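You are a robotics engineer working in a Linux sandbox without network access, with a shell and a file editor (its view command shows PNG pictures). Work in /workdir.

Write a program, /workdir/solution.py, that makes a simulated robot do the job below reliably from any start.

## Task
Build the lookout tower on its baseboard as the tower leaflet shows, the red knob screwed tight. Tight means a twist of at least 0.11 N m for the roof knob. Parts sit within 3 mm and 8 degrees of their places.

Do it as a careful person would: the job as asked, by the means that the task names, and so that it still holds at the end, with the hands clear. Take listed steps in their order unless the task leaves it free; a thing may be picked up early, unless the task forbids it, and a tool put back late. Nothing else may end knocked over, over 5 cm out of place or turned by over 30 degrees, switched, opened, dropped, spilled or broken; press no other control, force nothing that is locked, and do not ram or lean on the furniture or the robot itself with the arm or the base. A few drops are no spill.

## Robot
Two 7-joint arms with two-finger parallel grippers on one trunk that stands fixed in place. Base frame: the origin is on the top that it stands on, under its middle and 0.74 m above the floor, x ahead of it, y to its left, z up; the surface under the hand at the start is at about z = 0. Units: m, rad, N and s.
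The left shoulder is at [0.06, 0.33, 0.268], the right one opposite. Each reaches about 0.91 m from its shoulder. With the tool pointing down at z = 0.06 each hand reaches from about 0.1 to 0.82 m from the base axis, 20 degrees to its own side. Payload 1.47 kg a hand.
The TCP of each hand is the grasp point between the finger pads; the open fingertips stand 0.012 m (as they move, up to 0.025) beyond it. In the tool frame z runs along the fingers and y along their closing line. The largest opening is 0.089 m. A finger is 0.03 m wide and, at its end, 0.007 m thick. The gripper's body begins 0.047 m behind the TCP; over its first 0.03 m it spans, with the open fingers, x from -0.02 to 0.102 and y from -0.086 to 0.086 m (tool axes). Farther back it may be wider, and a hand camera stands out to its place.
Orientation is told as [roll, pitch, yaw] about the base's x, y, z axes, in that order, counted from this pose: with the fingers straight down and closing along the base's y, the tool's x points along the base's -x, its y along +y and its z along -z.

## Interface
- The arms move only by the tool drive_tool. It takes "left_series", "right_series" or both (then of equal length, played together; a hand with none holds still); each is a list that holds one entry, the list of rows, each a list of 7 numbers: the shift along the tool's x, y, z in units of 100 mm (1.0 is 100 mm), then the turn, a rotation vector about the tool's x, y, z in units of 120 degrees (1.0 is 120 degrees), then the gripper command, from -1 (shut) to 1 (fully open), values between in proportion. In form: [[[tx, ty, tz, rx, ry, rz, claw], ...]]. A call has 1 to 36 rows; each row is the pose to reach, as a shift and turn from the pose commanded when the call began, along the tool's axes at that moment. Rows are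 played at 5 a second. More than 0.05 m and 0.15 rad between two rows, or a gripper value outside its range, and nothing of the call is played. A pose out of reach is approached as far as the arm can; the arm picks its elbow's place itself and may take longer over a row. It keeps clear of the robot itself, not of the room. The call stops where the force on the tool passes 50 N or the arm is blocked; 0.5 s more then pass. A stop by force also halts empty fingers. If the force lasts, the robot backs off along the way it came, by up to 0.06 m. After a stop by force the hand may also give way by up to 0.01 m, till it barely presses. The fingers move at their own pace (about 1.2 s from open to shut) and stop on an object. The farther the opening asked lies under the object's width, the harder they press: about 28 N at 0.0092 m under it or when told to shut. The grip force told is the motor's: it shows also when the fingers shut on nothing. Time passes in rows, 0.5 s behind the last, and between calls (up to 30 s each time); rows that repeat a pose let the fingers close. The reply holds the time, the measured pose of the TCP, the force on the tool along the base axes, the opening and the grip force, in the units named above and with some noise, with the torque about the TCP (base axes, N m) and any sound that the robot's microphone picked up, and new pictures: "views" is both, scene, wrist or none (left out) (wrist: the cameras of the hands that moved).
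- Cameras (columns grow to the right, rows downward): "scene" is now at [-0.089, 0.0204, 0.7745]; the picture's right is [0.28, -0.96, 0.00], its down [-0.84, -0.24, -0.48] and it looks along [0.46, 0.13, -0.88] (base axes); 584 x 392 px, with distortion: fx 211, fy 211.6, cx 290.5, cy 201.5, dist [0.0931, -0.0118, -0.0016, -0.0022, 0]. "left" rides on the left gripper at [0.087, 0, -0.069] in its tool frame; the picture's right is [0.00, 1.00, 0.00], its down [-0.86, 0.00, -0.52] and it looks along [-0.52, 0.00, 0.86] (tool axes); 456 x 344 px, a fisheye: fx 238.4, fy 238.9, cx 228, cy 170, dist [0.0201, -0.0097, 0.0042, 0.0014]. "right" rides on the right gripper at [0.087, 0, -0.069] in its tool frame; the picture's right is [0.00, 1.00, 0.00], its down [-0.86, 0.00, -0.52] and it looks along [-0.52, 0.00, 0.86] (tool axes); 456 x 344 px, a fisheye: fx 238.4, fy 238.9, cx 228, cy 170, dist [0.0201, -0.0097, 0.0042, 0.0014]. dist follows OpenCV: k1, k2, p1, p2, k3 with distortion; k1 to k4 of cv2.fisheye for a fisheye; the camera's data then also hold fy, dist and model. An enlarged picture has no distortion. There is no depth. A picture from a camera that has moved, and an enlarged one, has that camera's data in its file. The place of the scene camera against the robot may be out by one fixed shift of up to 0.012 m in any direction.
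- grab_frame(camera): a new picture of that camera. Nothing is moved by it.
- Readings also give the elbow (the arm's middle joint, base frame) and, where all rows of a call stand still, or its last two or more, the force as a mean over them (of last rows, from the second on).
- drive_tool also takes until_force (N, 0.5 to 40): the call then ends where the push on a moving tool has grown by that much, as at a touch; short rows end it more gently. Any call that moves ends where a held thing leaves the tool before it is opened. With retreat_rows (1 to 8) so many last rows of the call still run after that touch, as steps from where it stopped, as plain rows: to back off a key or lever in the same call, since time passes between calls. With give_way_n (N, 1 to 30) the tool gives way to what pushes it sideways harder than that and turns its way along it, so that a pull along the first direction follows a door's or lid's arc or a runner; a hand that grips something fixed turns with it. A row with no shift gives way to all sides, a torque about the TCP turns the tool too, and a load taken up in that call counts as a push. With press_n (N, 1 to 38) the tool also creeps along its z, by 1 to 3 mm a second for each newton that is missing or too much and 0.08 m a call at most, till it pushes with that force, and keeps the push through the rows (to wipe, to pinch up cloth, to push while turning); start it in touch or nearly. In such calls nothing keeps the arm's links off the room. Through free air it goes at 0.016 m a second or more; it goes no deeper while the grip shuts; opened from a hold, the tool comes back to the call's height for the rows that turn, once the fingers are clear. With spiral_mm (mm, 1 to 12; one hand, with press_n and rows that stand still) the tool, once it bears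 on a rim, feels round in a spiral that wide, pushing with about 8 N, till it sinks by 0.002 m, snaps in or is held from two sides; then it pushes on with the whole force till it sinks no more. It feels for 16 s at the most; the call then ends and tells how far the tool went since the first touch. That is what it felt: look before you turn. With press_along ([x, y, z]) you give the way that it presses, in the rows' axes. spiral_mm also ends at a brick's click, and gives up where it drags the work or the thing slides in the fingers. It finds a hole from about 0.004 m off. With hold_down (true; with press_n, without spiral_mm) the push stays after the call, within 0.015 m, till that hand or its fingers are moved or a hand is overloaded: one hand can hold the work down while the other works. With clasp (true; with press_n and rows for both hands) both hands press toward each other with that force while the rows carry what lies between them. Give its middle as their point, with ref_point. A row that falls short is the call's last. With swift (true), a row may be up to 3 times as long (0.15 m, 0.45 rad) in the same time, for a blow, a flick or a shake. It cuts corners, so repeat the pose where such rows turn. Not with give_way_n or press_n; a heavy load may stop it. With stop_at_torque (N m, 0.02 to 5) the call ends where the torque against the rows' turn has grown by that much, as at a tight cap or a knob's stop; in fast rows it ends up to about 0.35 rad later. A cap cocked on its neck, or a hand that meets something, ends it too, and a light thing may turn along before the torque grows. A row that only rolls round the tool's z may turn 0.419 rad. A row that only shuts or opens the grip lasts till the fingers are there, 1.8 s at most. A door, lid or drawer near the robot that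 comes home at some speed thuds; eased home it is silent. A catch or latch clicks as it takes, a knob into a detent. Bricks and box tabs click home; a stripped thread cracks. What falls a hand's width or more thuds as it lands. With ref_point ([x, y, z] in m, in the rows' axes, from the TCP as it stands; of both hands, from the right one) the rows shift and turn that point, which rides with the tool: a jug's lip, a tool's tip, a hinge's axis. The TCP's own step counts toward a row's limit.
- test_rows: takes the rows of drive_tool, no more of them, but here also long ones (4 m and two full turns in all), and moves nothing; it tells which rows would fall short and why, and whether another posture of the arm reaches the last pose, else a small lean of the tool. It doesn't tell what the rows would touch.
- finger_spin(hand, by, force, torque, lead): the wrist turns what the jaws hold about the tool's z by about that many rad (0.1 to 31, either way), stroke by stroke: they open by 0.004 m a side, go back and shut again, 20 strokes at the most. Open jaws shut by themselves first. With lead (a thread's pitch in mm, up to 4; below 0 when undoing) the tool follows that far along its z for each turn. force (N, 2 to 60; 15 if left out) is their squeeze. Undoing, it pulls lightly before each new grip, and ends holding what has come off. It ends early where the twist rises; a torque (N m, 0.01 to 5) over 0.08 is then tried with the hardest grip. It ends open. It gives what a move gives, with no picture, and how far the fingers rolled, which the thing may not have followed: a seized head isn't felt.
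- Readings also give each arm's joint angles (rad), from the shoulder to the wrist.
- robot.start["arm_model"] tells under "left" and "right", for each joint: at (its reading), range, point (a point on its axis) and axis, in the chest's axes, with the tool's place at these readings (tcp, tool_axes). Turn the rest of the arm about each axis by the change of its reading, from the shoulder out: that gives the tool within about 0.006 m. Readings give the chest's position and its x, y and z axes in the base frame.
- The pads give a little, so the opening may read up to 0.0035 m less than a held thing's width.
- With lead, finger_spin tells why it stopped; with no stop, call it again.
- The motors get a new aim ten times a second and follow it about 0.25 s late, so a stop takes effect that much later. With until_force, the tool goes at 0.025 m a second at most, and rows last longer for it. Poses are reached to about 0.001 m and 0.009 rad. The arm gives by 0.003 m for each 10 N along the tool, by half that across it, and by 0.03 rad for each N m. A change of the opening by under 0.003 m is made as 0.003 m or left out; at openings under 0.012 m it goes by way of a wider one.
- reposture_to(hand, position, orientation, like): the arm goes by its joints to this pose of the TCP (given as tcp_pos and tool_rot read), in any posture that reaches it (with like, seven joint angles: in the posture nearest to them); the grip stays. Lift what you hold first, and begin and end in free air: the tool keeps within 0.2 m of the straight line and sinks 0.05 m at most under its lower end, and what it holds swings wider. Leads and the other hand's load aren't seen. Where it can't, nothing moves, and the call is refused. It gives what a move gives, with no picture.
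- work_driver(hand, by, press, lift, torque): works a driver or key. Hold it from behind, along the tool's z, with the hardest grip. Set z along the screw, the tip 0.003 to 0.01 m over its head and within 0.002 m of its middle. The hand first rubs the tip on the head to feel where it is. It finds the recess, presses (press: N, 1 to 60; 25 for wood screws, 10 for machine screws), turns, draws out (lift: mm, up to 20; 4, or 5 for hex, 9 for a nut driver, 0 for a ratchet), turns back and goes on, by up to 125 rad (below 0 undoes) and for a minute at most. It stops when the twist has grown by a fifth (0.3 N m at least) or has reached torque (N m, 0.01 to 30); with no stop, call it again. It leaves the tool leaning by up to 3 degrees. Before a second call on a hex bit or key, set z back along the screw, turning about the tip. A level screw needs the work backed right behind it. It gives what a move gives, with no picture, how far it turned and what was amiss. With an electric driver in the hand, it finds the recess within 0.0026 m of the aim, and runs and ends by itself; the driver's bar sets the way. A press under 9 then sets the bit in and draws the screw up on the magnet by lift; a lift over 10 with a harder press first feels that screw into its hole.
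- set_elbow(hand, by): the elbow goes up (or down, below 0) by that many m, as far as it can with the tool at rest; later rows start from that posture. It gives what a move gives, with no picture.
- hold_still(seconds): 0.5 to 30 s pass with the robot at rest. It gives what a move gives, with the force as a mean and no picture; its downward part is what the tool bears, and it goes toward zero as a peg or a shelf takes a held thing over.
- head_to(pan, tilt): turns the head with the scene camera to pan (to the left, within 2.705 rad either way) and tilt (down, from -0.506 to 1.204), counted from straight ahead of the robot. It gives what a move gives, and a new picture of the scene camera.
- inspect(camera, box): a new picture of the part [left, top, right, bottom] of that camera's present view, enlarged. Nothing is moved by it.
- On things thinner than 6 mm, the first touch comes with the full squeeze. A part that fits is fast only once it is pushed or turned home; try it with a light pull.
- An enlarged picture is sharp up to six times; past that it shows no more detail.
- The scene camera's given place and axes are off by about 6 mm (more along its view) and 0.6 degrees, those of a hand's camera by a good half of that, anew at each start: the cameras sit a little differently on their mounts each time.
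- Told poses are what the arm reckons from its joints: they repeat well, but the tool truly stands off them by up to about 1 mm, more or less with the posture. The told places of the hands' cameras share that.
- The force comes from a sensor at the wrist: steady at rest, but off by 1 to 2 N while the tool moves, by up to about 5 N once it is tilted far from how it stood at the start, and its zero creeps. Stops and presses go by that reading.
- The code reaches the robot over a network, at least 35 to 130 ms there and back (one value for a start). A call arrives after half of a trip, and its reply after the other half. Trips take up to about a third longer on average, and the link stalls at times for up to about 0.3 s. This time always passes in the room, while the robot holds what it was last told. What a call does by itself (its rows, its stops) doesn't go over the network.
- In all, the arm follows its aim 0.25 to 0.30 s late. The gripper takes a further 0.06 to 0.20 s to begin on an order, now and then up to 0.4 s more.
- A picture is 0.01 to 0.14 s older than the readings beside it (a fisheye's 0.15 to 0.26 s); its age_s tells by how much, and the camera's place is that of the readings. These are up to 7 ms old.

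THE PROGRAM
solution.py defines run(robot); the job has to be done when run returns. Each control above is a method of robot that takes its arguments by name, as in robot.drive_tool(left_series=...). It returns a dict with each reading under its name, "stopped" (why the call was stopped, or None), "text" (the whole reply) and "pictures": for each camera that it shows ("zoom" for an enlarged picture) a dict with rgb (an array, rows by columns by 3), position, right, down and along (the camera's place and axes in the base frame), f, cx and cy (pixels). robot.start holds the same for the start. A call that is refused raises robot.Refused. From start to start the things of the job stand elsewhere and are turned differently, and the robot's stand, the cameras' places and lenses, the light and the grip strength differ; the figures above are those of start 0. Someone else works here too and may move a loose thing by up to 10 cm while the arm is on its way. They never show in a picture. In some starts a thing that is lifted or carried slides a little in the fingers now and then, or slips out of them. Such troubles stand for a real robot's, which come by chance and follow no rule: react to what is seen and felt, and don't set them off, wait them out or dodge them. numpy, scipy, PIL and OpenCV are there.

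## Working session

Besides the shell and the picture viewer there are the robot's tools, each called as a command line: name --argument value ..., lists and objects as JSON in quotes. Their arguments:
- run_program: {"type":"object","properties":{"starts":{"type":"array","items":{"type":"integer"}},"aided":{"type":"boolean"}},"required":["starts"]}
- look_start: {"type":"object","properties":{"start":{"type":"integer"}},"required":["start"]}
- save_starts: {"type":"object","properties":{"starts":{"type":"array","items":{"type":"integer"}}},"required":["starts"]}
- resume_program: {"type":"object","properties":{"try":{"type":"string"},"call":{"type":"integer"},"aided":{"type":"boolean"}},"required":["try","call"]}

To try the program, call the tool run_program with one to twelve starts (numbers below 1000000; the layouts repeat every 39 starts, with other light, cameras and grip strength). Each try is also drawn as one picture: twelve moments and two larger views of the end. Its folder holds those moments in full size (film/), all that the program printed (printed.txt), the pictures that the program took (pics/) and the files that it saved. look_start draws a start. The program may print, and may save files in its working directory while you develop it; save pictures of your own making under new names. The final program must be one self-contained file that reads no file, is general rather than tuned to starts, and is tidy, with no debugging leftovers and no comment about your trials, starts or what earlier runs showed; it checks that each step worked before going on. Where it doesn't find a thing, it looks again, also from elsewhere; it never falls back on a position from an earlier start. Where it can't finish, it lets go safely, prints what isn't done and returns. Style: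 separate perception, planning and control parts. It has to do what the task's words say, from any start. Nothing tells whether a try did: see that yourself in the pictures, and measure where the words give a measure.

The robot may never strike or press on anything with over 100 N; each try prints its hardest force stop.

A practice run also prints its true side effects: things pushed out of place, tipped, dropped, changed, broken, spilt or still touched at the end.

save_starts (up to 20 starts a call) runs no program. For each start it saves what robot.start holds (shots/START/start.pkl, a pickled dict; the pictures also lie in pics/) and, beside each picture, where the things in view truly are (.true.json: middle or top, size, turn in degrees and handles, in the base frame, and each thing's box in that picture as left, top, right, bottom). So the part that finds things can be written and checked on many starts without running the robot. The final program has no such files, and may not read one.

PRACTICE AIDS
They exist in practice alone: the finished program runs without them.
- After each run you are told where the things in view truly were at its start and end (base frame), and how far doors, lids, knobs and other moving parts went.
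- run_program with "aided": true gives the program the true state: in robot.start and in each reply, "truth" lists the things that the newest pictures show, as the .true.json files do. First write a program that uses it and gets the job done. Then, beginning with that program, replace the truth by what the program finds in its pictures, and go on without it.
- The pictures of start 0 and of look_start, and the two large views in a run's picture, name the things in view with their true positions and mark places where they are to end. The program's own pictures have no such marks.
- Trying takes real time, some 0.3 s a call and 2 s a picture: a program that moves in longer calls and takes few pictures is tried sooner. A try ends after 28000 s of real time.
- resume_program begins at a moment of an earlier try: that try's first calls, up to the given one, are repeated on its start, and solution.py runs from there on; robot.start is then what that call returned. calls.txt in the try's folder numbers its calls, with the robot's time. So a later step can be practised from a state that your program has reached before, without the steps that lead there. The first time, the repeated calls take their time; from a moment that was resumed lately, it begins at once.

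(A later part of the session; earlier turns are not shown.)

```bash
cd /workdir; ls -la . runs; cat build.sh; cd dev; cat p20_view.py p25_find.py p27_scan.py
```

```text
.:
total 100
drwxr-xr-x  7 agent agent  4096 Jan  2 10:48 .
drwxr-xr-x 22 root  root   4096 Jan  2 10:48 ..
-rwxr-xr-x  1 agent agent   286 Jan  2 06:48 build.sh
drwxr-xr-x  2 agent agent  4096 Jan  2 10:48 dev
drwxr-xr-x  2 agent agent  4096 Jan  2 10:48 pics
drwxr-xr-x 21 agent agent  4096 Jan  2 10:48 runs
drwxr-xr-x 41 agent agent  4096 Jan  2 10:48 shots
-rw-r--r--  1 agent agent 61479 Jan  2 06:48 solution.py
drwxr-xr-x  3 agent agent  4096 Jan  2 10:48 start0
-rw-r--r--  1 agent agent   707 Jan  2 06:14 tools_show.py

runs:
total 92
drwxr-xr-x 21 agent agent  4096 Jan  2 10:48 .
drwxr-xr-x  7 agent agent  4096 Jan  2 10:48 ..
drwxr-xr-x  2 agent agent  4096 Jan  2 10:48 003_start0
drwxr-xr-x  2 agent agent  4096 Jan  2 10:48 004_start0
drwxr-xr-x  2 agent agent  4096 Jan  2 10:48 005_start8
drwxr-xr-x  2 agent agent 12288 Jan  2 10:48 006_start38
drwxr-xr-x  2 agent agent  4096 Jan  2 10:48 007_start38
drwxr-xr-x  2 agent agent  4096 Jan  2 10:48 008_start0
drwxr-xr-x  2 agent agent  4096 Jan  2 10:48 008_start11
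drwxr-xr-x  2 agent agent  4096 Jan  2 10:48 009_start1
drwxr-xr-x  2 agent agent  4096 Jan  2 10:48 009_start10
drwxr-xr-x  2 agent agent  4096 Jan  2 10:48 009_start12
drwxr-xr-x  2 agent agent  4096 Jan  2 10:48 009_start13
drwxr-xr-x  2 agent agent  4096 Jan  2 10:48 009_start14
drwxr-xr-x  2 agent agent  4096 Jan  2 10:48 009_start16
drwxr-xr-x  2 agent agent  4096 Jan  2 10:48 009_start17
drwxr-xr-x  2 agent agent  4096 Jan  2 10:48 009_start21
drwxr-xr-x  2 agent agent  4096 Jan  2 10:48 009_start29
drwxr-xr-x  2 agent agent  4096 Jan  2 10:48 009_start30
drwxr-xr-x  2 agent agent  4096 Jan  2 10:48 009_start34
drwxr-xr-x  2 agent agent  4096 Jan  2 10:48 009_start9
#!/bin/bash
# ./build.sh final | ./build.sh dev [main file]
cd /workdir
if [ "$1" = final ]; then cat dev/p[0-9]*.py > solution.py
else cat dev/p[0-9]*.py dev/devlog.py ${@:2} > solution.py; fi
python3 -c "import ast;ast.parse(open('/workdir/solution.py').read())" && wc -l solution.py

# ======================================================================================
# Perception
# ======================================================================================

# Bounds of View.tint, counted from the tint of the table as the same camera sees it.
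COLOURS = {
    'table': ((-0.12, -0.20, -4), (0.08, 0.25, 3)),
    'grey': ((0.09, 0.06, -1.2), (0.30, 0.36, 3)),
    'wood': ((0.19, -0.20, -1.2), (0.44, 0.11, 3)),
    'pine': ((0.19, -0.55, -3), (0.62, 0.10, 3)),
    'brown': ((0.38, -0.28, -4), (0.88, 0.25, -0.1)),
    'rust': ((0.68, -0.60, -3), (1.20, -0.12, 3)),
    'orange': ((0.32, -0.80, -3), (0.72, -0.26, 3)),
    'green': ((-1.2, -0.80, -4), (-0.10, 0.15, 3)),
    'red': ((0.85, -0.12, -3), (2.50, 0.45, 3)),
}


class Camera:
    """What is learnt about one camera while the program runs."""

    def __init__(self):
        self.mount = np.eye(4)
        self.table_tint = None


class View:
    """One picture with its camera's data, and the known things that stand in its way."""

    def __init__(self, picture, device, covers=()):
        self.rgb = picture['rgb']
        axes = np.column_stack([picture['right'], picture['down'], picture['along']])
        self.told = pose(picture['position'], Rotation.from_matrix(axes).as_matrix())
        self.focal = np.array([picture['f'], picture.get('fy', picture['f'])])
        self.centre = np.array([picture['cx'], picture['cy']], float)
        self.model, self.dist = picture.get('model'), picture.get('dist')
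        self.device = device
        self.covers = list(covers)

    @property
    def camera(self):
        return self.told @ self.device.mount

    @property
    def eye(self):
        return self.camera[:3, 3]

    def smooth(self):
        return cv2.GaussianBlur(self.rgb.astype(np.float32), (0, 0), 0.7)

    def tint(self):
        """Per pixel: red and blue against green as logarithms, and the logarithm of the brightness."""
        logs = np.log(cv2.GaussianBlur(self.rgb.astype(np.float32), (0, 0), 1.2) + 3)
        return np.dstack([logs[..., 0] - logs[..., 1], logs[..., 2] - logs[..., 1], logs.mean(2)])

    def project(self, points):
        local = apply(inverse(self.camera), points)
        flat, depth = local[..., :2], local[..., 2:]
        if self.model == 'fisheye':
            radius = np.maximum(np.linalg.norm(flat, axis=-1, keepdims=True), 1e-12)
            angle = np.arctan2(radius, depth)
            flat = flat / radius * angle * np.polyval([*self.dist[::-1], 1], angle ** 2)
        else:
            flat = flat / np.maximum(depth, 1e-4)
        if self.model == 'radial':
            k1, k2, p1, p2, k3 = self.dist
            square = np.minimum((flat ** 2).sum(-1, keepdims=True), 4.0)
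            x, y = flat[..., :1], flat[..., 1:]
            skew = np.concatenate([2 * p1 * x * y + p2 * (square + 2 * x * x),
                                   p1 * (square + 2 * y * y) + 2 * p2 * x * y], -1)
            flat = flat * np.polyval([k3, k2, k1, 1], square) + np.clip(skew, -0.05, 0.05)
        return flat * self.focal + self.centre

    def rays(self, pixels):
        """Directions of sight through these pixels, in the base frame."""
        flat = ((np.asarray(pixels, float) - self.centre) / self.focal).reshape(-1, 1, 2)
        if self.model == 'fisheye':
            flat = cv2.fisheye.undistortPoints(flat, np.eye(3), np.asarray(self.dist, float))
        elif self.model == 'radial':
            flat = cv2.undistortPoints(flat, np.eye(3), np.asarray(self.dist, float))
        flat = flat.reshape(-1, 2)
        return unit(np.column_stack([flat, np.ones(len(flat))])) @ self.camera[:3, :3].T

    def on_level(self, pixels, height):
        rays = self.rays(pixels)
        return self.eye + rays * ((height - self.eye[2]) / np.minimum(rays[:, 2], -1e-3))[:, None]

    def inside(self, pixels, border=3):
        height, width = self.rgb.shape[:2]
        return ((pixels[..., 0] >= border) & (pixels[..., 0] <= width - 1 - border)
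                & (pixels[..., 1] >= border) & (pixels[..., 1] <= height - 1 - border))

    def open_to(self, points, covers=()):
        """Which points no known thing (such as the hand's own fingers) hides."""
        free = np.ones(len(points), bool)
        for shape, place, margin in [*self.covers, *covers]:
            back = inverse(place)
            free &= ~shape.hides(apply(back, self.eye), apply(back, points), margin)
        return free

    def sample(self, pixels, image=None):
        image = self.smooth if image is None else image
        flat = pixels.reshape(-1, 2).astype(np.float32)
        padded = np.zeros((-(-len(flat) // 1024) * 1024 or 1024, 2), np.float32)
        padded[:len(flat)] = flat
        values = cv2.remap(image, padded.reshape(-1, 1024, 2), None, cv2.INTER_LINEAR,
                           borderMode=cv2.BORDER_REPLICATE)
        return values.reshape(len(padded), -1)[:len(flat)].reshape(pixels.shape[:-1] + image.shape[2:])

    def silhouette(self, shape, place):
        """The pixels that a shape takes up."""
        mask = np.zeros(self.rgb.shape[:2], np.uint8)
        for piece in shape.pieces:
            local = apply(inverse(self.camera) @ place, piece)
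            ahead = local[:, 2] > 0.01
            front, back = local[ahead][:, None], local[~ahead][None]
            cut = front + (back - front) * ((front[..., 2:] - 0.01) / (front[..., 2:] - back[..., 2:]))
            points = np.vstack([local[ahead], cut.reshape(-1, 3)])
            if len(points):
                pixels = np.clip(self.project(apply(self.camera, points)), -30000, 30000)
                cv2.fillConvexPoly(mask, cv2.convexHull(np.round(pixels).astype(np.int32)), 1)
        return mask > 0

    def masked(self, covers):
        """The pixels that the robot and the given things take up."""
        mask = np.zeros(self.rgb.shape[:2], bool)
        for shape, place, _ in [*self.covers, *covers]:
            mask |= self.silhouette(shape, place)
        return ndimage.binary_dilation(mask, iterations=2)

    def shows(self, colour):
        """The pixels of that colour."""
        low, high = COLOURS[colour]
        tint = self.tint - self.device.table_tint
        return np.all((tint >= low) & (tint <= high), axis=2)

    def edges(self):
        """Per pixel: how clearly an edge runs through it, and the direction across that edge."""
        dx, dy = (cv2.Sobel(self.smooth, cv2.CV_32F, *order, scale=0.25) for order in ((1, 0), (0, 1)))
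        xx, yy, xy = (cv2.GaussianBlur((a * b).sum(2), (0, 0), 0.6) for a, b in ((dx, dx), (dy, dy), (dx, dy)))
        angle = 0.5 * np.arctan2(2 * xy, xx - yy)
        contrast = np.sqrt(np.hypot(xx - yy, 2 * xy)) / (np.linalg.norm(self.smooth, axis=2) + 60)
        grid = np.dstack(np.meshgrid(*map(np.arange, contrast.shape[::-1]))).astype(np.float32)
        across = np.dstack([np.cos(angle), np.sin(angle)])
        crest = np.all([contrast >= cv2.remap(contrast, grid + k * across, None, cv2.INTER_LINEAR) for k in (-1, 1)], 0)
        return np.sqrt(np.clip((contrast - 0.03) / 0.12, 0, 1)) * crest, angle

    def scale_at(self, point):
        """Pixels a metre at that point."""
        return self.focal[0] / np.linalg.norm(point - self.eye)


class EdgeSearch:
    """The steps of colour that one view shows across a shape's expected edges."""

    PEAKS = 4

    def __init__(self, view, shape, place, reach, covers=()):
        self.view, self.camera = view, view.camera
        points, tangents = shape.edges_from(apply(inverse(place), view.eye))
        world = apply(place, points)
        pixels = view.project(world)
        usable = view.inside(pixels) & view.open_to(world, covers)
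        self.share = usable.mean() if len(usable) else 0.0
        self.points, self.world, pixels = points[usable], world[usable], pixels[usable]
        motion = np.stack([view.project(self.world + 1e-4 * axis) - pixels for axis in np.eye(3)], 2) / 1e-4
        along = unit(np.einsum('nij,nj->ni', motion, tangents[usable] @ place[:3, :3].T))
        normals = along[:, ::-1] * [1, -1]
        self.slopes = np.einsum('ni,nij->nj', normals, motion)
        self.scale = view.scale_at(apply(place, shape.middle))
        span = int(np.clip(reach * self.scale, 3, 45)) + 2
        offsets = np.arange(-span, span + 1.0)
        across = pixels[:, None] + offsets[:, None] * normals[:, None]
        profile = sum(view.sample(across + k * along[:, None]) for k in (-1.5, 0, 1.5)) / 3
        step = np.linalg.norm(profile[:, 2:] - profile[:, :-2], axis=2)
        before, middle, after = step[:, :-2], step[:, 1:-1], step[:, 2:]
        contrast = middle / (np.linalg.norm(profile[:, 2:-2], axis=2) + 60)
        contrast[(middle < before) | (middle <= after)] = 0
        exact = offsets[2:-2] + 0.5 * (before - after) / np.minimum(before - 2 * middle + after, -1e-6)
        best = np.argsort(-contrast, axis=1)[:, :self.PEAKS]
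        self.offsets = np.take_along_axis(exact, best, 1)
        self.strengths = np.clip((np.take_along_axis(contrast, best, 1) - 0.02) / 0.12, 0, 1)

    def misses(self, place, blur):
        """For each edge point: how many pixels its step of colour lies off, and how much to trust that."""
        seen_as = self.camera @ inverse(self.view.camera) @ place
        travel = np.einsum('ij,ij->i', apply(seen_as, self.points) - self.world, self.slopes)
        misses = self.offsets - travel[:, None]
        trust = self.strengths * np.exp(-0.5 * (misses / max(blur * self.scale, 0.8)) ** 2)
        best = trust.argmax(1)[:, None]
        return np.take_along_axis(misses, best, 1)[:, 0], np.take_along_axis(trust, best, 1)[:, 0]

    def rates(self, place, centre):
        """How each point's pixel follows a shift of the shape and a turn about centre."""
        return np.hstack([self.slopes, np.cross(apply(place, self.points) - centre, self.slopes)])

    def noise(self, blur):
        return max(2.0, blur * self.scale)


def nudged(place, step, centre):
    rotation = turn(step[3:])
    return pose(centre + step[:3] - rotation @ centre, rotation) @ place


def spread(shift_mm, turn_deg):
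    """How far a pose may be off: three shifts and three turns."""
    return np.concatenate([np.broadcast_to(shift_mm, 3) * MM, np.radians(np.broadcast_to(turn_deg, 3))])


COARSE = tuple(np.array([3, 2, 1.3, 0.8, 0.5]) * MM)
FINE = tuple(np.array([1.2, 0.7, 0.4, 0.25]) * MM)
FREE = spread(10, 10)


def fit(shape, place, views, blurs=COARSE, doubt=FREE, axes=np.eye(3), covers=(), pivot=None):
    """Moves the shape until its edges lie on those in the views. `doubt` is in the given axes."""
    start, pivot = place, shape.middle if pivot is None else pivot
    to_axes = np.kron(np.eye(2), axes.T) / doubt[:, None]
    stiffness = to_axes.T @ to_axes
    for blur in blurs:
        searches = [EdgeSearch(view, shape, place, 2.5 * blur, covers) for view in views]
        for _ in range(4):
            centre = apply(place, pivot)
            drift = np.concatenate([centre - apply(start, pivot), turn_vector(place @ inverse(start))])
            matrix, pull = stiffness.copy(), -stiffness @ drift
            for search in searches:
                misses, trust = search.misses(place, blur)
                rates = search.rates(place, centre)
                weighted = rates.T * trust / search.noise(blur) ** 2
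                matrix += weighted @ rates
                pull += weighted @ misses
            place = nudged(place, np.linalg.solve(matrix, pull), centre)
    return place


def support(shape, place, views, covers=(), blur=0.6 * MM):
    """The share of the shape's visible edges that the views bear out."""
    searches = [EdgeSearch(view, shape, place, 3 * blur, covers) for view in views]
    if sum(search.share for search in searches) < 0.15:
        return 0.0
    return float(np.concatenate([np.sqrt(search.misses(place, blur)[1]) for search in searches]).mean())


def calibrate(device, shape, place, views, blurs=COARSE + FINE[2:]):
    """Finds how a hand's camera truly sits, together with the pose of a shape that lies flat on the table."""
    stiffness = np.concatenate([spread((20, 20, 0.5), (0.15, 0.15, 10)), spread(5, 0.5)]) ** -2.0
    for blur in blurs:
        searches = [EdgeSearch(view, shape, place, 2.5 * blur) for view in views]
        for _ in range(4):
            drift = np.concatenate([[0, 0, place[2, 3]], turn_vector(turn_onto(EZ, place[:3, 2])),
                                    device.mount[:3, 3], turn_vector(device.mount)])
            matrix, pull = np.diag(stiffness), -stiffness * drift
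            for search in searches:
                misses, trust = search.misses(place, blur)
                camera = search.view.camera
                own = -search.rates(place, camera[:3, 3]) @ np.kron(np.eye(2), camera[:3, :3])
                rates = np.hstack([search.rates(place, place[:3, 3]), own])
                weighted = rates.T * trust / search.noise(blur) ** 2
                matrix += weighted @ rates
                pull += weighted @ misses
            step = np.linalg.solve(matrix, pull)
            place = nudged(place, step[:6], place[:3, 3])
            device.mount = device.mount @ pose(step[6:9], turn(step[9:]))
    return place


TABLE_WIDTH = 1.2


def table_points(xs, ys, height=0.0):
    x, y = np.meshgrid(xs, ys, indexing='ij')
    return np.stack([x, y, np.full_like(x, height)], -1)


def learn_table_tint(view):
    """Notes how the green table looks to this camera: the commonest greenish tint on the table's plane."""
    pixels = view.project(table_points(np.arange(0.0, 0.48, 0.01), np.arange(-0.42, 0.52, 0.01)))
    tints = view.sample(pixels[view.inside(pixels)], view.tint)
    greenish = tints[(tints[:, 0] < -0.04) & (tints[:, 1] < -0.12) & (tints[:, 2] > np.log(25))]
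    if len(greenish) < 50:
        return False
    near = np.linalg.norm(greenish[::3, None, :2] - greenish[None, :, :2], axis=2) < 0.06
    view.device.table_tint = np.median(greenish[near[near.sum(1).argmax()]], 0)
    return True


def find_table_sides(view):
    """The y of the table's right and left edges. A wall rises at the left one."""
    ys = np.arange(-0.9, 0.9, 0.004)
    pixels = view.project(table_points(np.arange(-0.06, 0.5, 0.004), ys))
    tints = view.sample(pixels, view.tint) - view.device.table_tint
    green = view.inside(pixels) & (tints[..., 0] < 0.09) & (np.abs(tints[..., 1]) < 0.2) & (tints[..., 2] > -1.3)
    columns = ndimage.uniform_filter1d(green.sum(0).astype(float), 3)
    width, band = int(round(TABLE_WIDTH / 0.004)), 8
    kernel = np.concatenate([-np.ones(band), np.ones(band), np.zeros(width - 2 * band), np.ones(band), -np.ones(band)])
    right = ys[np.correlate(np.minimum(columns, 25), kernel, 'valid').argmax() + band] - 0.002
    return right, right + TABLE_WIDTH


SURE, FAIR = 0.7, 0.52


class Scan:
    """Tries a part in very many poses against one view's edges."""

    DIRECTIONS = 8
    UNKNOWN = 0.2

    def __init__(self, view, part, tolerance, covers):
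        self.view, self.part = view, part
        scale = view.scale_at(view.on_level([view.centre], 0.03)[0])
        self.masked = view.masked(covers)
        coloured = view.shows(part.colour) & ~self.masked
        strength, angle = view.edges
        strength = strength * ndimage.binary_dilation(coloured, iterations=4)
        self.maps = np.array([self._evidence(strength * (np.abs(wrap(angle - k * np.pi / self.DIRECTIONS, np.pi)) < 0.33),
                                             tolerance * scale) for k in range(self.DIRECTIONS)])
        self.maps[:, self.masked] = self.UNKNOWN
        self.maps[:, [0, -1]] = self.maps[:, :, [0, -1]] = self.UNKNOWN
        thin = part in (LADDER, LEG, KNOB)
        window = 2 * int(scale * (0.011 if thin else 0.55 * part.shape.radius)) + 1
        signs = 6 * strength if part is LADDER else coloured
        self.likeness = np.minimum(cv2.blur(signs.astype(np.float32), (window, window)) / 0.3, 1)
        self.openness = cv2.blur((~self.masked).astype(np.float32), (window, window))
        matrix = np.array([[view.focal[0], 0, view.centre[0] + 0.5], [0, view.focal[1], view.centre[1] + 0.5], [0, 0, 1]])
        self.matrix = matrix @ view.camera[:3, :3].T

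    @staticmethod
    def _evidence(strength, reach):
        """Near 1 close to an edge, less where edges lie so thick that any guess would meet one."""
        size = 2 * int(round(reach)) + 1
        near = cv2.dilate(strength.astype(np.float32), cv2.getStructuringElement(cv2.MORPH_ELLIPSE, (size, size)))
        near = cv2.GaussianBlur(near, (0, 0), 0.5 * reach)
        return near - 0.6 * cv2.blur(near, (7 * size, 7 * size))

    def hints(self, points):
        """How much it looks like the part at these points, and how far the view can tell."""
        pixels = self.view.project(points)
        weight = self.view.inside(pixels) * self.view.sample(pixels, self.openness) ** 2
        return self.view.sample(pixels, self.likeness) * weight, weight

    def scores(self, attitudes, middles):
        """The edges' evidence for each attitude with the part's middle at each of some nearby points."""
        directions, points, tangents = self.part.shape.aspects
        centre = middles.mean(0) - self.view.eye
        aspect = (-unit(centre) @ attitudes @ directions.T).argmax(1)
        offsets, along = (np.einsum('ij,ajk,ank->ani', self.matrix, attitudes, table[aspect], optimize=True)
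                          for table in (points, tangents))
        near = offsets + self.matrix @ centre
        course = along[..., :2] * near[..., 2:] - near[..., :2] * along[..., 2:]
        layer = np.round(np.arctan2(course[..., 0], -course[..., 1]) * self.DIRECTIONS / np.pi).astype(int) % self.DIRECTIONS
        spots = ((middles - self.view.eye) @ self.matrix.T).astype(np.float32)
        u, v, w = (offsets[:, None, :, k].astype(np.float32) + spots[None, :, None, k] for k in range(3))
        height, width = self.maps.shape[1:]
        w = np.maximum(w, 1e-3)
        index = np.clip(v / w, 0, height - 1).astype(np.int32) * width + np.clip(u / w, 0, width - 1).astype(np.int32)
        return self.maps.ravel().take(index + (layer * height * width).astype(np.int32)[:, None]).mean(2)


def guesses(part, scans, spots, stances, tolerance, allowed):
    """Poses in which the part may rest over the spots, the likeliest first."""
    found = []
    for stance in stances:
        attitudes = part.attitudes(stance, tolerance)
        middles = spots - EZ * ((part.shape.corners - part.shape.middle) @ attitudes[0].T)[:, 2].min()
        votes, weights = np.swapaxes([scan.hints(middles) for scan in scans], 0, 1)
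        hints = votes.sum(0) / (weights.sum(0) + min(0.4, 0.1 * len(scans)))
        chosen = np.flatnonzero(hints > 0.45)
        chosen = chosen[allowed(middles[chosen])]
        chosen = chosen[np.argsort(-hints[chosen], kind='stable')[:4000]]
        tiles = np.unique(np.floor(middles[chosen, :2] / (16 * tolerance)), axis=0, return_inverse=True)[1].ravel()
        for tile in np.unique(tiles):
            cases = chosen[tiles == tile]
            seeing = [scan for scan, weight in zip(scans, weights) if weight[cases].max() > 0.2] or scans
            scores = np.sum([scan.scores(attitudes, middles[cases]) for scan in seeing], 0) / (len(seeing) + 1)
            for k in np.argsort(-scores.max(1))[:max(3, len(attitudes) // 8)]:
                spot = middles[cases[scores[k].argmax()]]
                found.append((scores[k].max(), pose(spot - attitudes[k] @ part.shape.middle, attitudes[k])))
    kept = []
    for _, place in sorted(found, key=lambda entry: -entry[0])[:150]:
        if all(part.mismatch(place, other) > min(4 * tolerance, 0.4 * part.shape.radius) for other in kept):
            kept.append(place)
            yield place


def coverage(part, place, views, covers):
    """The share of the part's silhouette that has its colour."""
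    good = total = 0
    for view in views:
        area = view.silhouette(part.shape, place) & ~view.masked(covers)
        good, total = good + (area & view.shows(part.colour)).sum(), total + area.sum()
    return good / (total + 30)


def belief(part, place, views, covers=()):
    """How well edges and colour bear out that the part is there, from 0 to 1."""
    blur = 0.6 * MM if part.shape.radius < 0.15 else 1.5 * MM
    return support(part.shape, place, views, covers, blur) * min(1.0, coverage(part, place, views, covers) / 0.6)


def facing(views, shape, place):
    """The views that hold some of the shape."""
    return [view for view in views if view.inside(view.project(apply(place, shape.skin))).mean() > 0.1]


def search(part, views, spots, covers=(), allowed=lambda middles: np.ones(len(middles), bool)):
    """How well the views bear out the best pose over the spots, and that pose."""
    tolerance = max(3 * MM, 0.03 * part.shape.radius)
    doubt = spread((10, 10, 0.5), (0.2, 0.2, 10)) if part.shape.radius > 0.1 else spread(10, 15)
    scans = [Scan(view, part, tolerance, covers) for view in views]
    best = (0.0, None)
    for stances in part.stances:
        for guess in itertools.islice(guesses(part, scans, spots, stances, tolerance, allowed), 8):
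            near = facing(views, part.shape, guess)
            place = fit(part.shape, guess, near, (tolerance, *COARSE[1:]), doubt, covers=covers)
            best = max(best, (belief(part, place, near, covers), place), key=lambda entry: entry[0])
        if best[0] > SURE:
            break
    return best


def share_showing(views, points, test):
    """For each row of points, the share of their sightings at which the test of a view's tints holds."""
    hits = total = 0.0
    for view in views:
        pixels = view.project(points)
        seen = view.inside(pixels) & view.open_to(points.reshape(-1, 3)).reshape(points.shape[:-1])
        hits = hits + (seen * view.sample(pixels, test(view).astype(np.float32))).sum(-1)
        total = total + seen.sum(-1)
    return (hits + 0.5) / (total + 1)


def best_border(offsets, shares, inner, outer):
    """The offset at which the shares drop most clearly between the inner and the outer stretches."""
    def mean(offset, stretches):
        return np.mean([np.interp(offset + np.linspace(*stretch, 8), offsets, shares) for stretch in stretches])
    return max(np.arange(-0.06, 0.06, 0.001), key=lambda offset: mean(offset, inner) - mean(offset, outer) - 0.3 * abs(offset))


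def centre_leaflet(views, place):
    """Slides a leaflet along its foot until its white margin ends where the views show it."""
    offsets = np.arange(-0.31, 0.31, 0.002)
    foot = np.stack([apply(place, np.outer(offsets, EY) + [-0.0965 + 0.36 * z, 0, z]) for z in (0.003, 0.006)], 1)
    shares = share_showing(views, foot, lambda view: view.shows('grey'))
    slide = best_border(offsets, shares, [(-0.21, -0.18), (0.18, 0.21)], [(-0.24, -0.21), (0.21, 0.24)])
    return place @ pose(EY * slide)


def find_wall(views, about):
    """The y at which the green table ends on the left."""
    offsets = np.arange(-0.09, 0.09, 0.002)
    strip = table_points(np.arange(0.0, 0.5, 0.01), about + offsets).swapaxes(0, 1)
    return about + best_border(offsets, share_showing(views, strip, lambda view: view.shows('table')), [(-0.02, 0)], [(0, 0.02)])
```

```bash
cd /workdir/dev; cat p40_arm.py p42_world.py p43_stock.py
```

```text
# ======================================================================================
# Planning
# ======================================================================================

class Arm:
    """Kinematics of one arm, for many postures at once."""

    REST = np.array([0.0, -0.4, 0.0, 2.2, 0.0, 1.25, 0.0])
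    LIMIT_MARGIN = np.array([0.3, 0.3, 0.3, 0.12, 0.3, 0.3, 0.22])

    def __init__(self, model, chest):
        self.readings = np.array(model['at'])
        self.low, self.high = np.array(model['range']).T
        self.points = apply(chest, model['point'])
        self.axes = unit(np.array(model['axis']) @ chest[:3, :3].T)
        axes = Rotation.from_matrix(np.array(model['tool_axes']).T).as_matrix()
        self.tool = chest @ pose(model['tcp'], axes)
        self.shoulder = self.points[0]
        self.crosses = np.array([np.cross(np.eye(3), axis) for axis in self.axes])

    def forward(self, joints):
        """Tool poses, joint points and joint axes."""
        change = np.atleast_2d(joints) - self.readings
        count = len(change)
        rotation, shift = np.tile(np.eye(3), (count, 1, 1)), np.zeros((count, 3))
        points, axes = np.zeros((count, 7, 3)), np.zeros((count, 7, 3))
        for k, cross in enumerate(self.crosses):
            points[:, k] = rotation @ self.points[k] + shift
            axes[:, k] = rotation @ self.axes[k]
            angle = change[:, k, None, None]
            rotation = rotation @ (np.eye(3) + np.sin(angle) * cross + (1 - np.cos(angle)) * (cross @ cross))
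            shift = points[:, k] - rotation @ self.points[k]
        tools = np.tile(np.eye(4), (count, 1, 1))
        tools[:, :3, :3] = rotation @ self.tool[:3, :3]
        tools[:, :3, 3] = rotation @ self.tool[:3, 3] + shift
        return tools, points, axes

    def seeds(self, targets, swivel):
        joints = np.tile(self.REST, (len(targets), 1))
        joints[:, 2] = swivel
        tools, _, _ = self.forward(joints)
        bearings = [np.arctan2(*(t[:, :3, 3] - 0.25 * t[:, :3, 2] - self.shoulder)[:, 1::-1].T)
                    for t in (targets, tools)]
        joints[:, 0] = wrap(bearings[0] - bearings[1]) * np.sign(self.axes[0, 2])
        return joints

    def solve(self, targets, swivel=0.0, seeds=None):
        """Joints for the targets with the third joint held, and which of them are within reach."""
        targets = np.asarray(targets).reshape(-1, 4, 4)
        joints = self.seeds(targets, swivel) if seeds is None else np.tile(seeds, (len(targets), 1)).astype(float)
        moving = [0, 1, 3, 4, 5]
        for _ in range(40):
            tools, points, axes = self.forward(joints)
            miss = np.hstack([targets[:, :3, 3] - tools[:, :3, 3],
                              0.3 * np.cross(tools[:, :3, 2], targets[:, :3, 2])])
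            if np.abs(miss).max() < 2e-5:
                break
            sideways = axes - np.einsum('nkj,nj->nk', axes, tools[:, :3, 2])[..., None] * tools[:, None, :3, 2]
            rates = np.concatenate([np.cross(axes, tools[:, None, :3, 3] - points), 0.3 * sideways], 2)[:, moving]
            step = np.linalg.solve(rates @ rates.transpose(0, 2, 1) + 2e-4 * np.eye(5), rates @ miss[..., None])[..., 0]
            joints[:, moving] += step / np.maximum(np.abs(step).max(1, keepdims=True) / 0.35, 1)
        now, wanted = tools[:, :3, 0], targets[:, :3, 0]
        roll = np.arctan2(np.einsum('nj,nj->n', np.cross(now, wanted), axes[:, 6]), np.einsum('nj,nj->n', now, wanted))
        joints[:, 6] = wrap(joints[:, 6] + roll) if seeds is None else joints[:, 6] + roll
        reached = (np.abs(miss).max(1) < 5e-4) & (np.einsum('nj,nj->n', tools[:, :3, 2], targets[:, :3, 2]) > 0)
        reached &= np.all((joints > self.low + self.LIMIT_MARGIN) & (joints < self.high - self.LIMIT_MARGIN), 1)
        return joints, reached

    def balls(self, joints):
        """Centres of balls along the links from the upper arm to the wrist, and their radii."""
        tools, points, axes = self.forward(joints)
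        wrist, forearm = points[:, 4], axes[:, 4]
        bend = wrist + forearm * np.einsum('nj,nj->n', points[:, 3] - wrist, forearm)[:, None]
        flange = tools[:, :3, 3] - 0.16 * tools[:, :3, 2]
        knuckle = tools[:, :3, 3] - 0.25 * tools[:, :3, 2]
        centres = [(points[:, 1] + points[:, 2]) / 2, points[:, 2], points[:, 3], bend,
                   0.7 * bend + 0.3 * wrist, 0.45 * bend + 0.55 * wrist, 0.2 * bend + 0.8 * wrist,
                   wrist, knuckle, (knuckle + flange) / 2, flange]
        return np.stack(centres, 1), np.array([90, 80, 110, 85, 65, 60, 65, 75, 60, 48, 45]) * MM

    def strain(self, joints):
        """A cost for postures near the joints' ends, with a straight or a twisted wrist, or stretched out."""
        room = np.minimum(joints - self.low, self.high - joints) - self.LIMIT_MARGIN
        return (2 * np.maximum(0.25 - room, 0).sum(1) + 2 * np.maximum(0.5 - np.abs(joints[:, 5]), 0)
                + 0.3 * np.maximum(np.abs(joints[:, 4]) - 1.2, 0) + 2 * np.maximum(0.8 - joints[:, 3], 0))

    @staticmethod
    def travel(a, b):
        return np.linalg.norm((np.asarray(b) - a) * [1, 1, 1, 1, 0.6, 0.6, 0.35], axis=-1)


SIDES = ('left', 'right')
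FAR = 0.06
AIR = 0.022


class Thing:
    """A part, board or leaflet, and where it is believed to be."""

    def __init__(self, part, place, margin=0.0):
        self.part, self.place, self.margin = part, place, margin
        self.views = []

    @property
    def middle(self):
        return apply(self.place, self.part.shape.middle)

    @property
    def cover(self):
        return self.part.shape, self.place, self.margin + 1.0 * MM

    def gaps(self, centres, radii):
        """How far each ball stays off this thing, up to FAR."""
        local = apply(inverse(self.place), centres)
        low, high = self.part.shape.bounds
        rough = np.linalg.norm(np.maximum(np.maximum(low - local, local - high), 0), axis=-1) - radii - self.margin
        gaps = np.full(rough.shape, FAR)
        near = rough < FAR
        if near.any():
            exact = self.part.shape.distance(local[near]) - np.broadcast_to(radii, near.shape)[near] - self.margin
            gaps[near] = np.minimum(np.where(rough[near] > 0.5 * AIR, np.maximum(exact, rough[near]), exact), FAR)
        return gaps


class World:
    """The room, the things on the table and the two arms."""

    BACK_WALL = 0.70
    BENCH_TOP = 0.22
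    TALLEST = 0.16

    def __init__(self, start, table_sides):
        chest = pose(start['chest position'], np.array(start['chest axes']).T)
        self.arms = {side: Arm(start['arm_model'][side], chest) for side in SIDES}
        self.bench, self.wall = table_sides
        self.leaflets = [Thing(LEAFLET, pose((0.575, self.wall - back, 0)), 0.012) for back in (0.37, 0.78)]
        self.boards, self.parts = [], []
        self.wall_doubt = 0.03

    @property
    def things(self):
        return self.leaflets + self.boards + self.parts

    def level_at(self, points):
        """The height of the table or board under these points."""
        points = np.asarray(points, float) * [1, 1, 0]
        level = np.zeros(points.shape[:-1])
        for board in self.boards:
            level[board.part.shape.distance(apply(inverse(board.place), points.reshape(-1, 3)) + EZ * 4 * MM)
                  .reshape(level.shape) < 0] = PARTS_BOARD_TOP * MM
        return level

    def floor_gaps(self, centres, radii):
        """How far each ball stays off the table and the boards."""
        gaps = np.minimum(centres[..., 2] - radii, FAR)
        for board in self.boards:
            gaps = np.minimum(gaps, board.gaps(centres, radii))
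        return gaps

    def room_gaps(self, centres, radii):
        """How far each ball stays off the walls, the bench and the head's pole."""
        x, y, z = np.moveaxis(centres, -1, 0)
        bench = np.maximum(y - self.bench - 0.03, z - self.BENCH_TOP)
        return np.minimum.reduce([self.wall - self.wall_doubt - y, self.BACK_WALL - x, bench, np.hypot(x, y) - 0.065]) - radii

    def column_gaps(self, centres, radii, sides=SIDES):
        gaps = np.full(centres.shape[:-1], FAR)
        for side in sides:
            shoulder = self.arms[side].shoulder
            column = np.maximum(np.linalg.norm(centres[..., :2] - shoulder[:2], axis=-1) - 0.066, centres[..., 2] - shoulder[2])
            gaps = np.minimum(gaps, np.minimum(column, np.linalg.norm(centres - shoulder, axis=-1) - 0.095) - radii)
        return gaps

    def thing_gaps(self, centres, radii, skip=()):
        gaps = np.full(centres.shape[:-1], FAR)
        for thing in self.leaflets + self.parts:
            if thing not in skip:
                gaps = np.minimum(gaps, thing.gaps(centres, radii))
        return gaps

    def covers(self, point, skip=()):
        """The things that may hide something near the point."""
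        return [thing.cover for thing in self.leaflets + self.parts
                if thing not in skip and np.linalg.norm(thing.middle - point) < thing.part.shape.radius + 0.25]

    def blocked_share(self, eye, target, aim=None):
        """How much of the thing aimed at, or else of the target, is hidden from eye."""
        points = target[None] if aim is None else apply(aim.place, aim.part.shape.skin[::8])
        hidden = (self.column_gaps(eye + np.linspace(0, 1, 12)[:, None] * (target - eye), 0.0) < 0).any() | np.zeros(len(points), bool)
        for shape, place, _ in self.covers(target, [aim]) if aim else ():
            hidden |= shape.hides(apply(inverse(place), eye), apply(inverse(place), points))
        return hidden.mean()

    def gaps(self, centres, radii, skip=()):
        """How far each row of balls stays off the floor, the room, the arms' columns and the things."""
        return np.stack([self.floor_gaps(centres, radii), self.room_gaps(centres, radii),
                         self.column_gaps(centres, radii), self.thing_gaps(centres, radii, skip)], -1).min(-2)


def links_shape(arm, joints):
    """The column and the first links of an arm, as far as they stand in a camera's way."""
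    stations = np.vstack([arm.shoulder * [1, 1, 0], arm.shoulder, arm.balls(joints)[0][0, [1, 3, 7]]]) / MM
    shape = Shape()
    for a, b, radius in zip(stations, stations[1:], (66, 70, 70, 50)):
        shape.rod(a, b + 40 * unit(b - a), radius, edges='')
    return shape


def carried(tools, points):
    """Points of the tool's frame for each of the tool poses."""
    return np.einsum('nij,kj->nki', tools[:, :3, :3], points) + tools[:, None, :3, 3]


def ball_gaps(centres, radii, other_centres, other_radii):
    distances = np.linalg.norm(centres[..., :, None, :] - other_centres[..., None, :, :], axis=-1)
    return (distances - radii[:, None] - other_radii).min((-1, -2))


class Load:
    """A thing in a hand, with its pose in the tool's frame."""

    def __init__(self, thing, grasp, in_tool):
        self.thing, self.grasp, self.in_tool = thing, grasp, in_tool

    @property
    def points(self):
        return apply(self.in_tool, self.thing.part.shape.skin)


class Pilot:
    """Finds free postures and ways for one arm while the other one stands still."""

    SWIVELS = (0.0, 0.45, -0.45, 0.9, -0.9)
    HAND_CENTRES = np.array([[0, -45, -45], [0, 45, -45], [0, -25, -5], [0, 25, -5], [0, 0, -110], [85, 0, -80]]) * MM
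    HAND_RADII = np.array([50, 50, 35, 35, 58, 28]) * MM

    def __init__(self, world, side):
        self.world, self.side, self.arm = world, side, world.arms[side]
        self.other_side = SIDES[side == 'left']
        self.other_joints = None

    def _other_balls(self):
        other = self.world.arms[self.other_side]
        centres, radii = other.balls(self.other_joints)
        hand = carried(other.forward(self.other_joints)[0], self.HAND_CENTRES)
        return np.vstack([centres[0], hand[0]]), np.concatenate([radii, self.HAND_RADII])

    def link_gaps(self, joints):
        """How far the links stay off the room, the things and the other arm, and the hand off the links."""
        world = self.world
        centres, radii = self.arm.balls(joints)
        hand = carried(self.arm.forward(joints)[0], self.HAND_CENTRES)
        outer = np.s_[:, 4:]
        gaps = [world.room_gaps(centres, radii).min(1), world.floor_gaps(centres, radii).min(1),
                world.thing_gaps(centres, radii).min(1), world.column_gaps(centres, radii, [self.other_side]).min(1),
                world.column_gaps(centres[outer], radii[4:], [self.side]).min(1) + AIR,
                ball_gaps(hand, self.HAND_RADII, centres[:, :2], radii[:2]) + AIR]
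        if self.other_joints is not None:
            gaps.append(ball_gaps(np.concatenate([centres, hand], 1), np.concatenate([radii, self.HAND_RADII]),
                                  *self._other_balls()) - 0.01)
        return np.stack(gaps, 1)

    def hand_gaps(self, tools, width, load=None, skip=()):
        """How far the gripper and its load stay off everything, and above whatever may stand on the table."""
        centres, radii = gripper_balls(round(width / MM))
        if load:
            centres, radii = np.vstack([centres, load.points]), np.concatenate([radii, np.zeros(len(load.points))])
        centres = carried(tools, centres)
        headroom = (centres[..., 2] - radii).min(1) - self.world.TALLEST
        return np.column_stack([self.world.gaps(centres, radii, [load.thing, *skip] if load else skip), headroom])

    def gaps(self, joints, width, load=None):
        return np.hstack([self.link_gaps(joints), self.hand_gaps(self.arm.forward(joints)[0], width, load)])

    def postures(self, tools):
        """For each tool pose the handiest free posture and what it costs (inf where there is none)."""
        tools = np.asarray(tools).reshape(-1, 4, 4)
        best, costs = np.zeros((len(tools), 7)), np.full(len(tools), np.inf)
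        for swivel in self.SWIVELS:
            open_cases = np.flatnonzero(costs > abs(swivel) + 0.3)
            if not len(open_cases):
                break
            joints, reached = self.arm.solve(tools[open_cases], swivel)
            if not reached.any():
                continue
            joints, cases = joints[reached], open_cases[reached]
            gaps = self.link_gaps(joints).min(1)
            cost = np.where(gaps < 0.008, np.inf, abs(swivel) + 25 * np.maximum(0.04 - gaps, 0) + self.arm.strain(joints))
            better = cost < costs[cases]
            best[cases[better]], costs[cases[better]] = joints[better], cost[better]
        return best, costs

    def free_between(self, a, b, width, load):
        """Whether the joints can go straight from a to b; near its ends the way may be as tight as they are."""
        shares = np.linspace(0, 1, int(np.abs(b - a)[:6].sum() / 0.04 + abs(b[6] - a[6]) / 0.15) + 3)
        gaps = self.gaps(a + shares[:, None] * (b - a), width, load)
        return bool(np.all(gaps >= np.minimum(AIR, np.minimum(gaps[0], gaps[-1]) - 2 * MM)))

    def _stopovers(self, start, goal):
        tools = self.arm.forward([start, (start + goal) / 2, goal])[0]
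        inward = np.array([0.3, 0.45 * self.arm.shoulder[1], 0.42])
        vias = []
        for joints, tool in zip((start, (start + goal) / 2, goal), tools):
            upright = turn_onto(tool[:3, 2], -EZ) @ tool[:3, :3]
            targets = [shifted(tool, EZ * lift) for lift in (0.05, 0.11, 0.2)]
            targets += [pose(tool[:3, 3] + (inward - tool[:3, 3]) * share, upright) for share in (0.4, 1.0)]
            targets += [pose([*tool[:2, 3], height], upright) for height in (0.3, 0.42)]
            solved, reached = self.arm.solve(targets, seeds=joints)
            vias += list(solved[reached])
        return vias

    def route(self, start, goal, width, load=None):
        """Postures to pass from start to goal, or None."""
        if self.free_between(start, goal, width, load):
            return [goal]
        vias = self._stopovers(start, goal)
        nodes = [start, goal] + [via for via in vias if self.gaps(via[None], width, load).min() >= AIR]
        queue, done = [(0.0, 0.0, [0])], set()
        while queue:
            _, length, way = heapq.heappop(queue)
            if way[-1] in done or (len(way) > 1 and not self.free_between(nodes[way[-2]], nodes[way[-1]], width, load)):
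                continue
            if way[-1] == 1:
                return [nodes[k] for k in way[1:]]
            done.add(way[-1])
            for k in set(range(len(nodes))) - done:
                further = length + 0.3 + self.arm.travel(nodes[way[-1]], nodes[k])
                heapq.heappush(queue, (further + self.arm.travel(nodes[k], goal), further, way + [k]))
        return None

    def hops(self, a, b):
        """Cuts the straight way of the joints into pieces along which the tool keeps near a straight line."""
        path = self.arm.forward(a + np.linspace(0, 1, 15)[:, None] * (b - a))[0][:, :3, 3]
        chord = path[0] + np.linspace(0, 1, 15)[:, None] * (path[-1] - path[0])
        if np.linalg.norm(path - chord, axis=1).max() < 0.12 and path[:, 2].min() > min(path[0, 2], path[-1, 2]) - 0.03:
            return [b]
        return self.hops(a, (a + b) / 2) + self.hops((a + b) / 2, b)

    def parking(self, width):
        """A posture high on the arm's own side."""
        outer = min(self.world.wall - 0.17, 0.5) if self.side == 'left' else -0.5
        tools = np.array([pose((x, outer * share, z), turn(EZ * yaw) @ TOOL_DOWN) for share in (1, 0.85)
                          for x, z in ((0.26, 0.46), (0.3, 0.42)) for yaw in (np.pi, 2.4, -2.4)])
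        joints, costs = self.postures(tools)
        costs[self.hand_gaps(tools, width).min(1) < AIR] = np.inf
        return joints[np.argmin(costs + 0.05 * np.arange(len(costs)))]

    def viewpoints(self, target, distance, slants, width, aim=None):
        """Free postures from which the camera sees the target, or the thing aimed at: joints, sights and costs."""
        tools, sights, costs = [], [], []
        for slant, yaw, stretch in itertools.product(slants, np.radians(np.arange(0, 360, 20)), (1.0, 1.25, 1.55)):
            pitch = max(slant - 0.45, 0.0)
            axes = turn(EZ * yaw) @ turn(-EY * pitch) @ TOOL_DOWN
            for sideways in (0.0, -0.3, 0.3):
                sights.append(axes @ unit([-np.tan(slant - pitch), np.tan(sideways), 1]))
                tools.append(pose(target - sights[-1] * distance * stretch - axes @ CAMERA_IN_TOOL, axes))
                costs.append(3 * (stretch - 1) + 0.5 * abs(sideways))
        tools, sights, costs = np.array(tools), np.array(sights), np.array(costs)
        cases = np.flatnonzero(self.hand_gaps(tools, width).min(1) > AIR + 0.008)
        joints, strain = self.postures(tools[cases])
        cases, joints, strain = (values[np.isfinite(strain)] for values in (cases, joints, strain))
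        eyes = carried(tools[cases], CAMERA_IN_TOOL[None])[:, 0]
        blocked = [self.world.blocked_share(eye, target, aim) for eye in eyes]
        return joints, sights[cases], costs[cases] + strain + 4 * np.array(blocked)

KIT = (FRAME, PLATFORM, ROOF, ROOM, LEG, LEG, LEG, LEG, KNOB, LADDER)
FLAT = spread((10, 10, 0.05), (0.03, 0.03, 10))


class Stocktaker:
    """Turns views into things in the world."""

    def __init__(self, world):
        self.world = world

    def spots(self, centre=None, reach=2.0, step=0.004):
        """Points on the table and the boards, all over or near one place."""
        world = self.world
        spots = table_points(np.arange(0.0, 0.66, step), np.arange(world.bench, world.wall, step)).reshape(-1, 3)
        if centre is not None:
            spots = spots[np.linalg.norm(spots[:, :2] - centre[:2], axis=1) < reach]
        spots[:, 2] = world.level_at(spots)
        return spots

    def find_furniture(self, views):
        """The wall, the leaflets and the two boards."""
        world = self.world
        world.wall, world.wall_doubt = find_wall(views, world.wall), 0.008
        for leaflet in world.leaflets:
            spots = self.spots(leaflet.place[:3, 3], 0.14, 0.01)
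            sureness, place = search(LEAFLET, views, spots[np.abs(spots[:, 0] - 0.59) < 0.04])
            if sureness > FAIR and abs(yaw_of(place)) < 0.3:
                leaflet.place, leaflet.margin = centre_leaflet(views, place), 0.002
        for part, back in ((TRESTLE_BOARD, 0.28), (LOOKOUT_BOARD, 0.92)):
            sureness, place = search(part, views, self.spots(np.array([0.3, world.wall - back]), 0.17, 0.007) * [1, 1, 0])
            if sureness > FAIR:
                world.boards.append(Thing(part, yawed([*place[:2, 3], 0], wrap(yaw_of(place) + np.pi / 2, np.pi) - np.pi / 2)))

    def find(self, part, views, spots, skip=()):
        """How sure the best find of that part is, and its pose, away from the things already known."""
        world = self.world
        covers = [thing.cover for thing in world.parts if thing not in skip]
        return search(part, views, spots, covers, lambda middles: world.thing_gaps(middles, 0.0, skip) > -0.008)

    def find_missing(self, views, spots=None):
        """Looks for the parts of the kit that are not known yet, and tells which are still missing."""
        spots = self.spots() if spots is None else spots
        missing = list(KIT)
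        for thing in self.world.parts:
            if thing.part in missing:
                missing.remove(thing.part)
        for part in list(missing):
            sureness, place = self.find(part, views, spots)
            if sureness > FAIR:
                thing = Thing(part, place)
                self.world.parts.append(thing)
                self.refine(thing, facing(views, part.shape, place))
                missing.remove(part)
        return missing

    def refine(self, thing, views):
        """Fits a loose part to these views and keeps them; one that stands on a level top is set right on it."""
        shape, covers = thing.part.shape, self.world.covers(thing.middle, [thing])
        thing.views = views
        place = fit(shape, thing.place, views, COARSE[1:] + FINE[2:], spread(3, 3), covers=covers)
        level = self.world.level_at(place[:3, 3])
        if tilt_of(place) < np.radians(0.6 + 0.04 / shape.radius) and abs(place[2, 3] - level) < 4 * MM:
            place = fit(shape, yawed([*place[:2, 3], level], yaw_of(place)), views, FINE, FLAT, covers=covers)
        thing.place = place

    def follow(self, thing, view):
        """Where one new view shows a thing that may have slid a little, or None if it is not there."""
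        covers = self.world.covers(thing.middle, [thing])
        place = fit(thing.part.shape, thing.place, [view], COARSE, FLAT, covers=covers)
        return place if belief(thing.part, place, [view], covers) > FAIR else None
```

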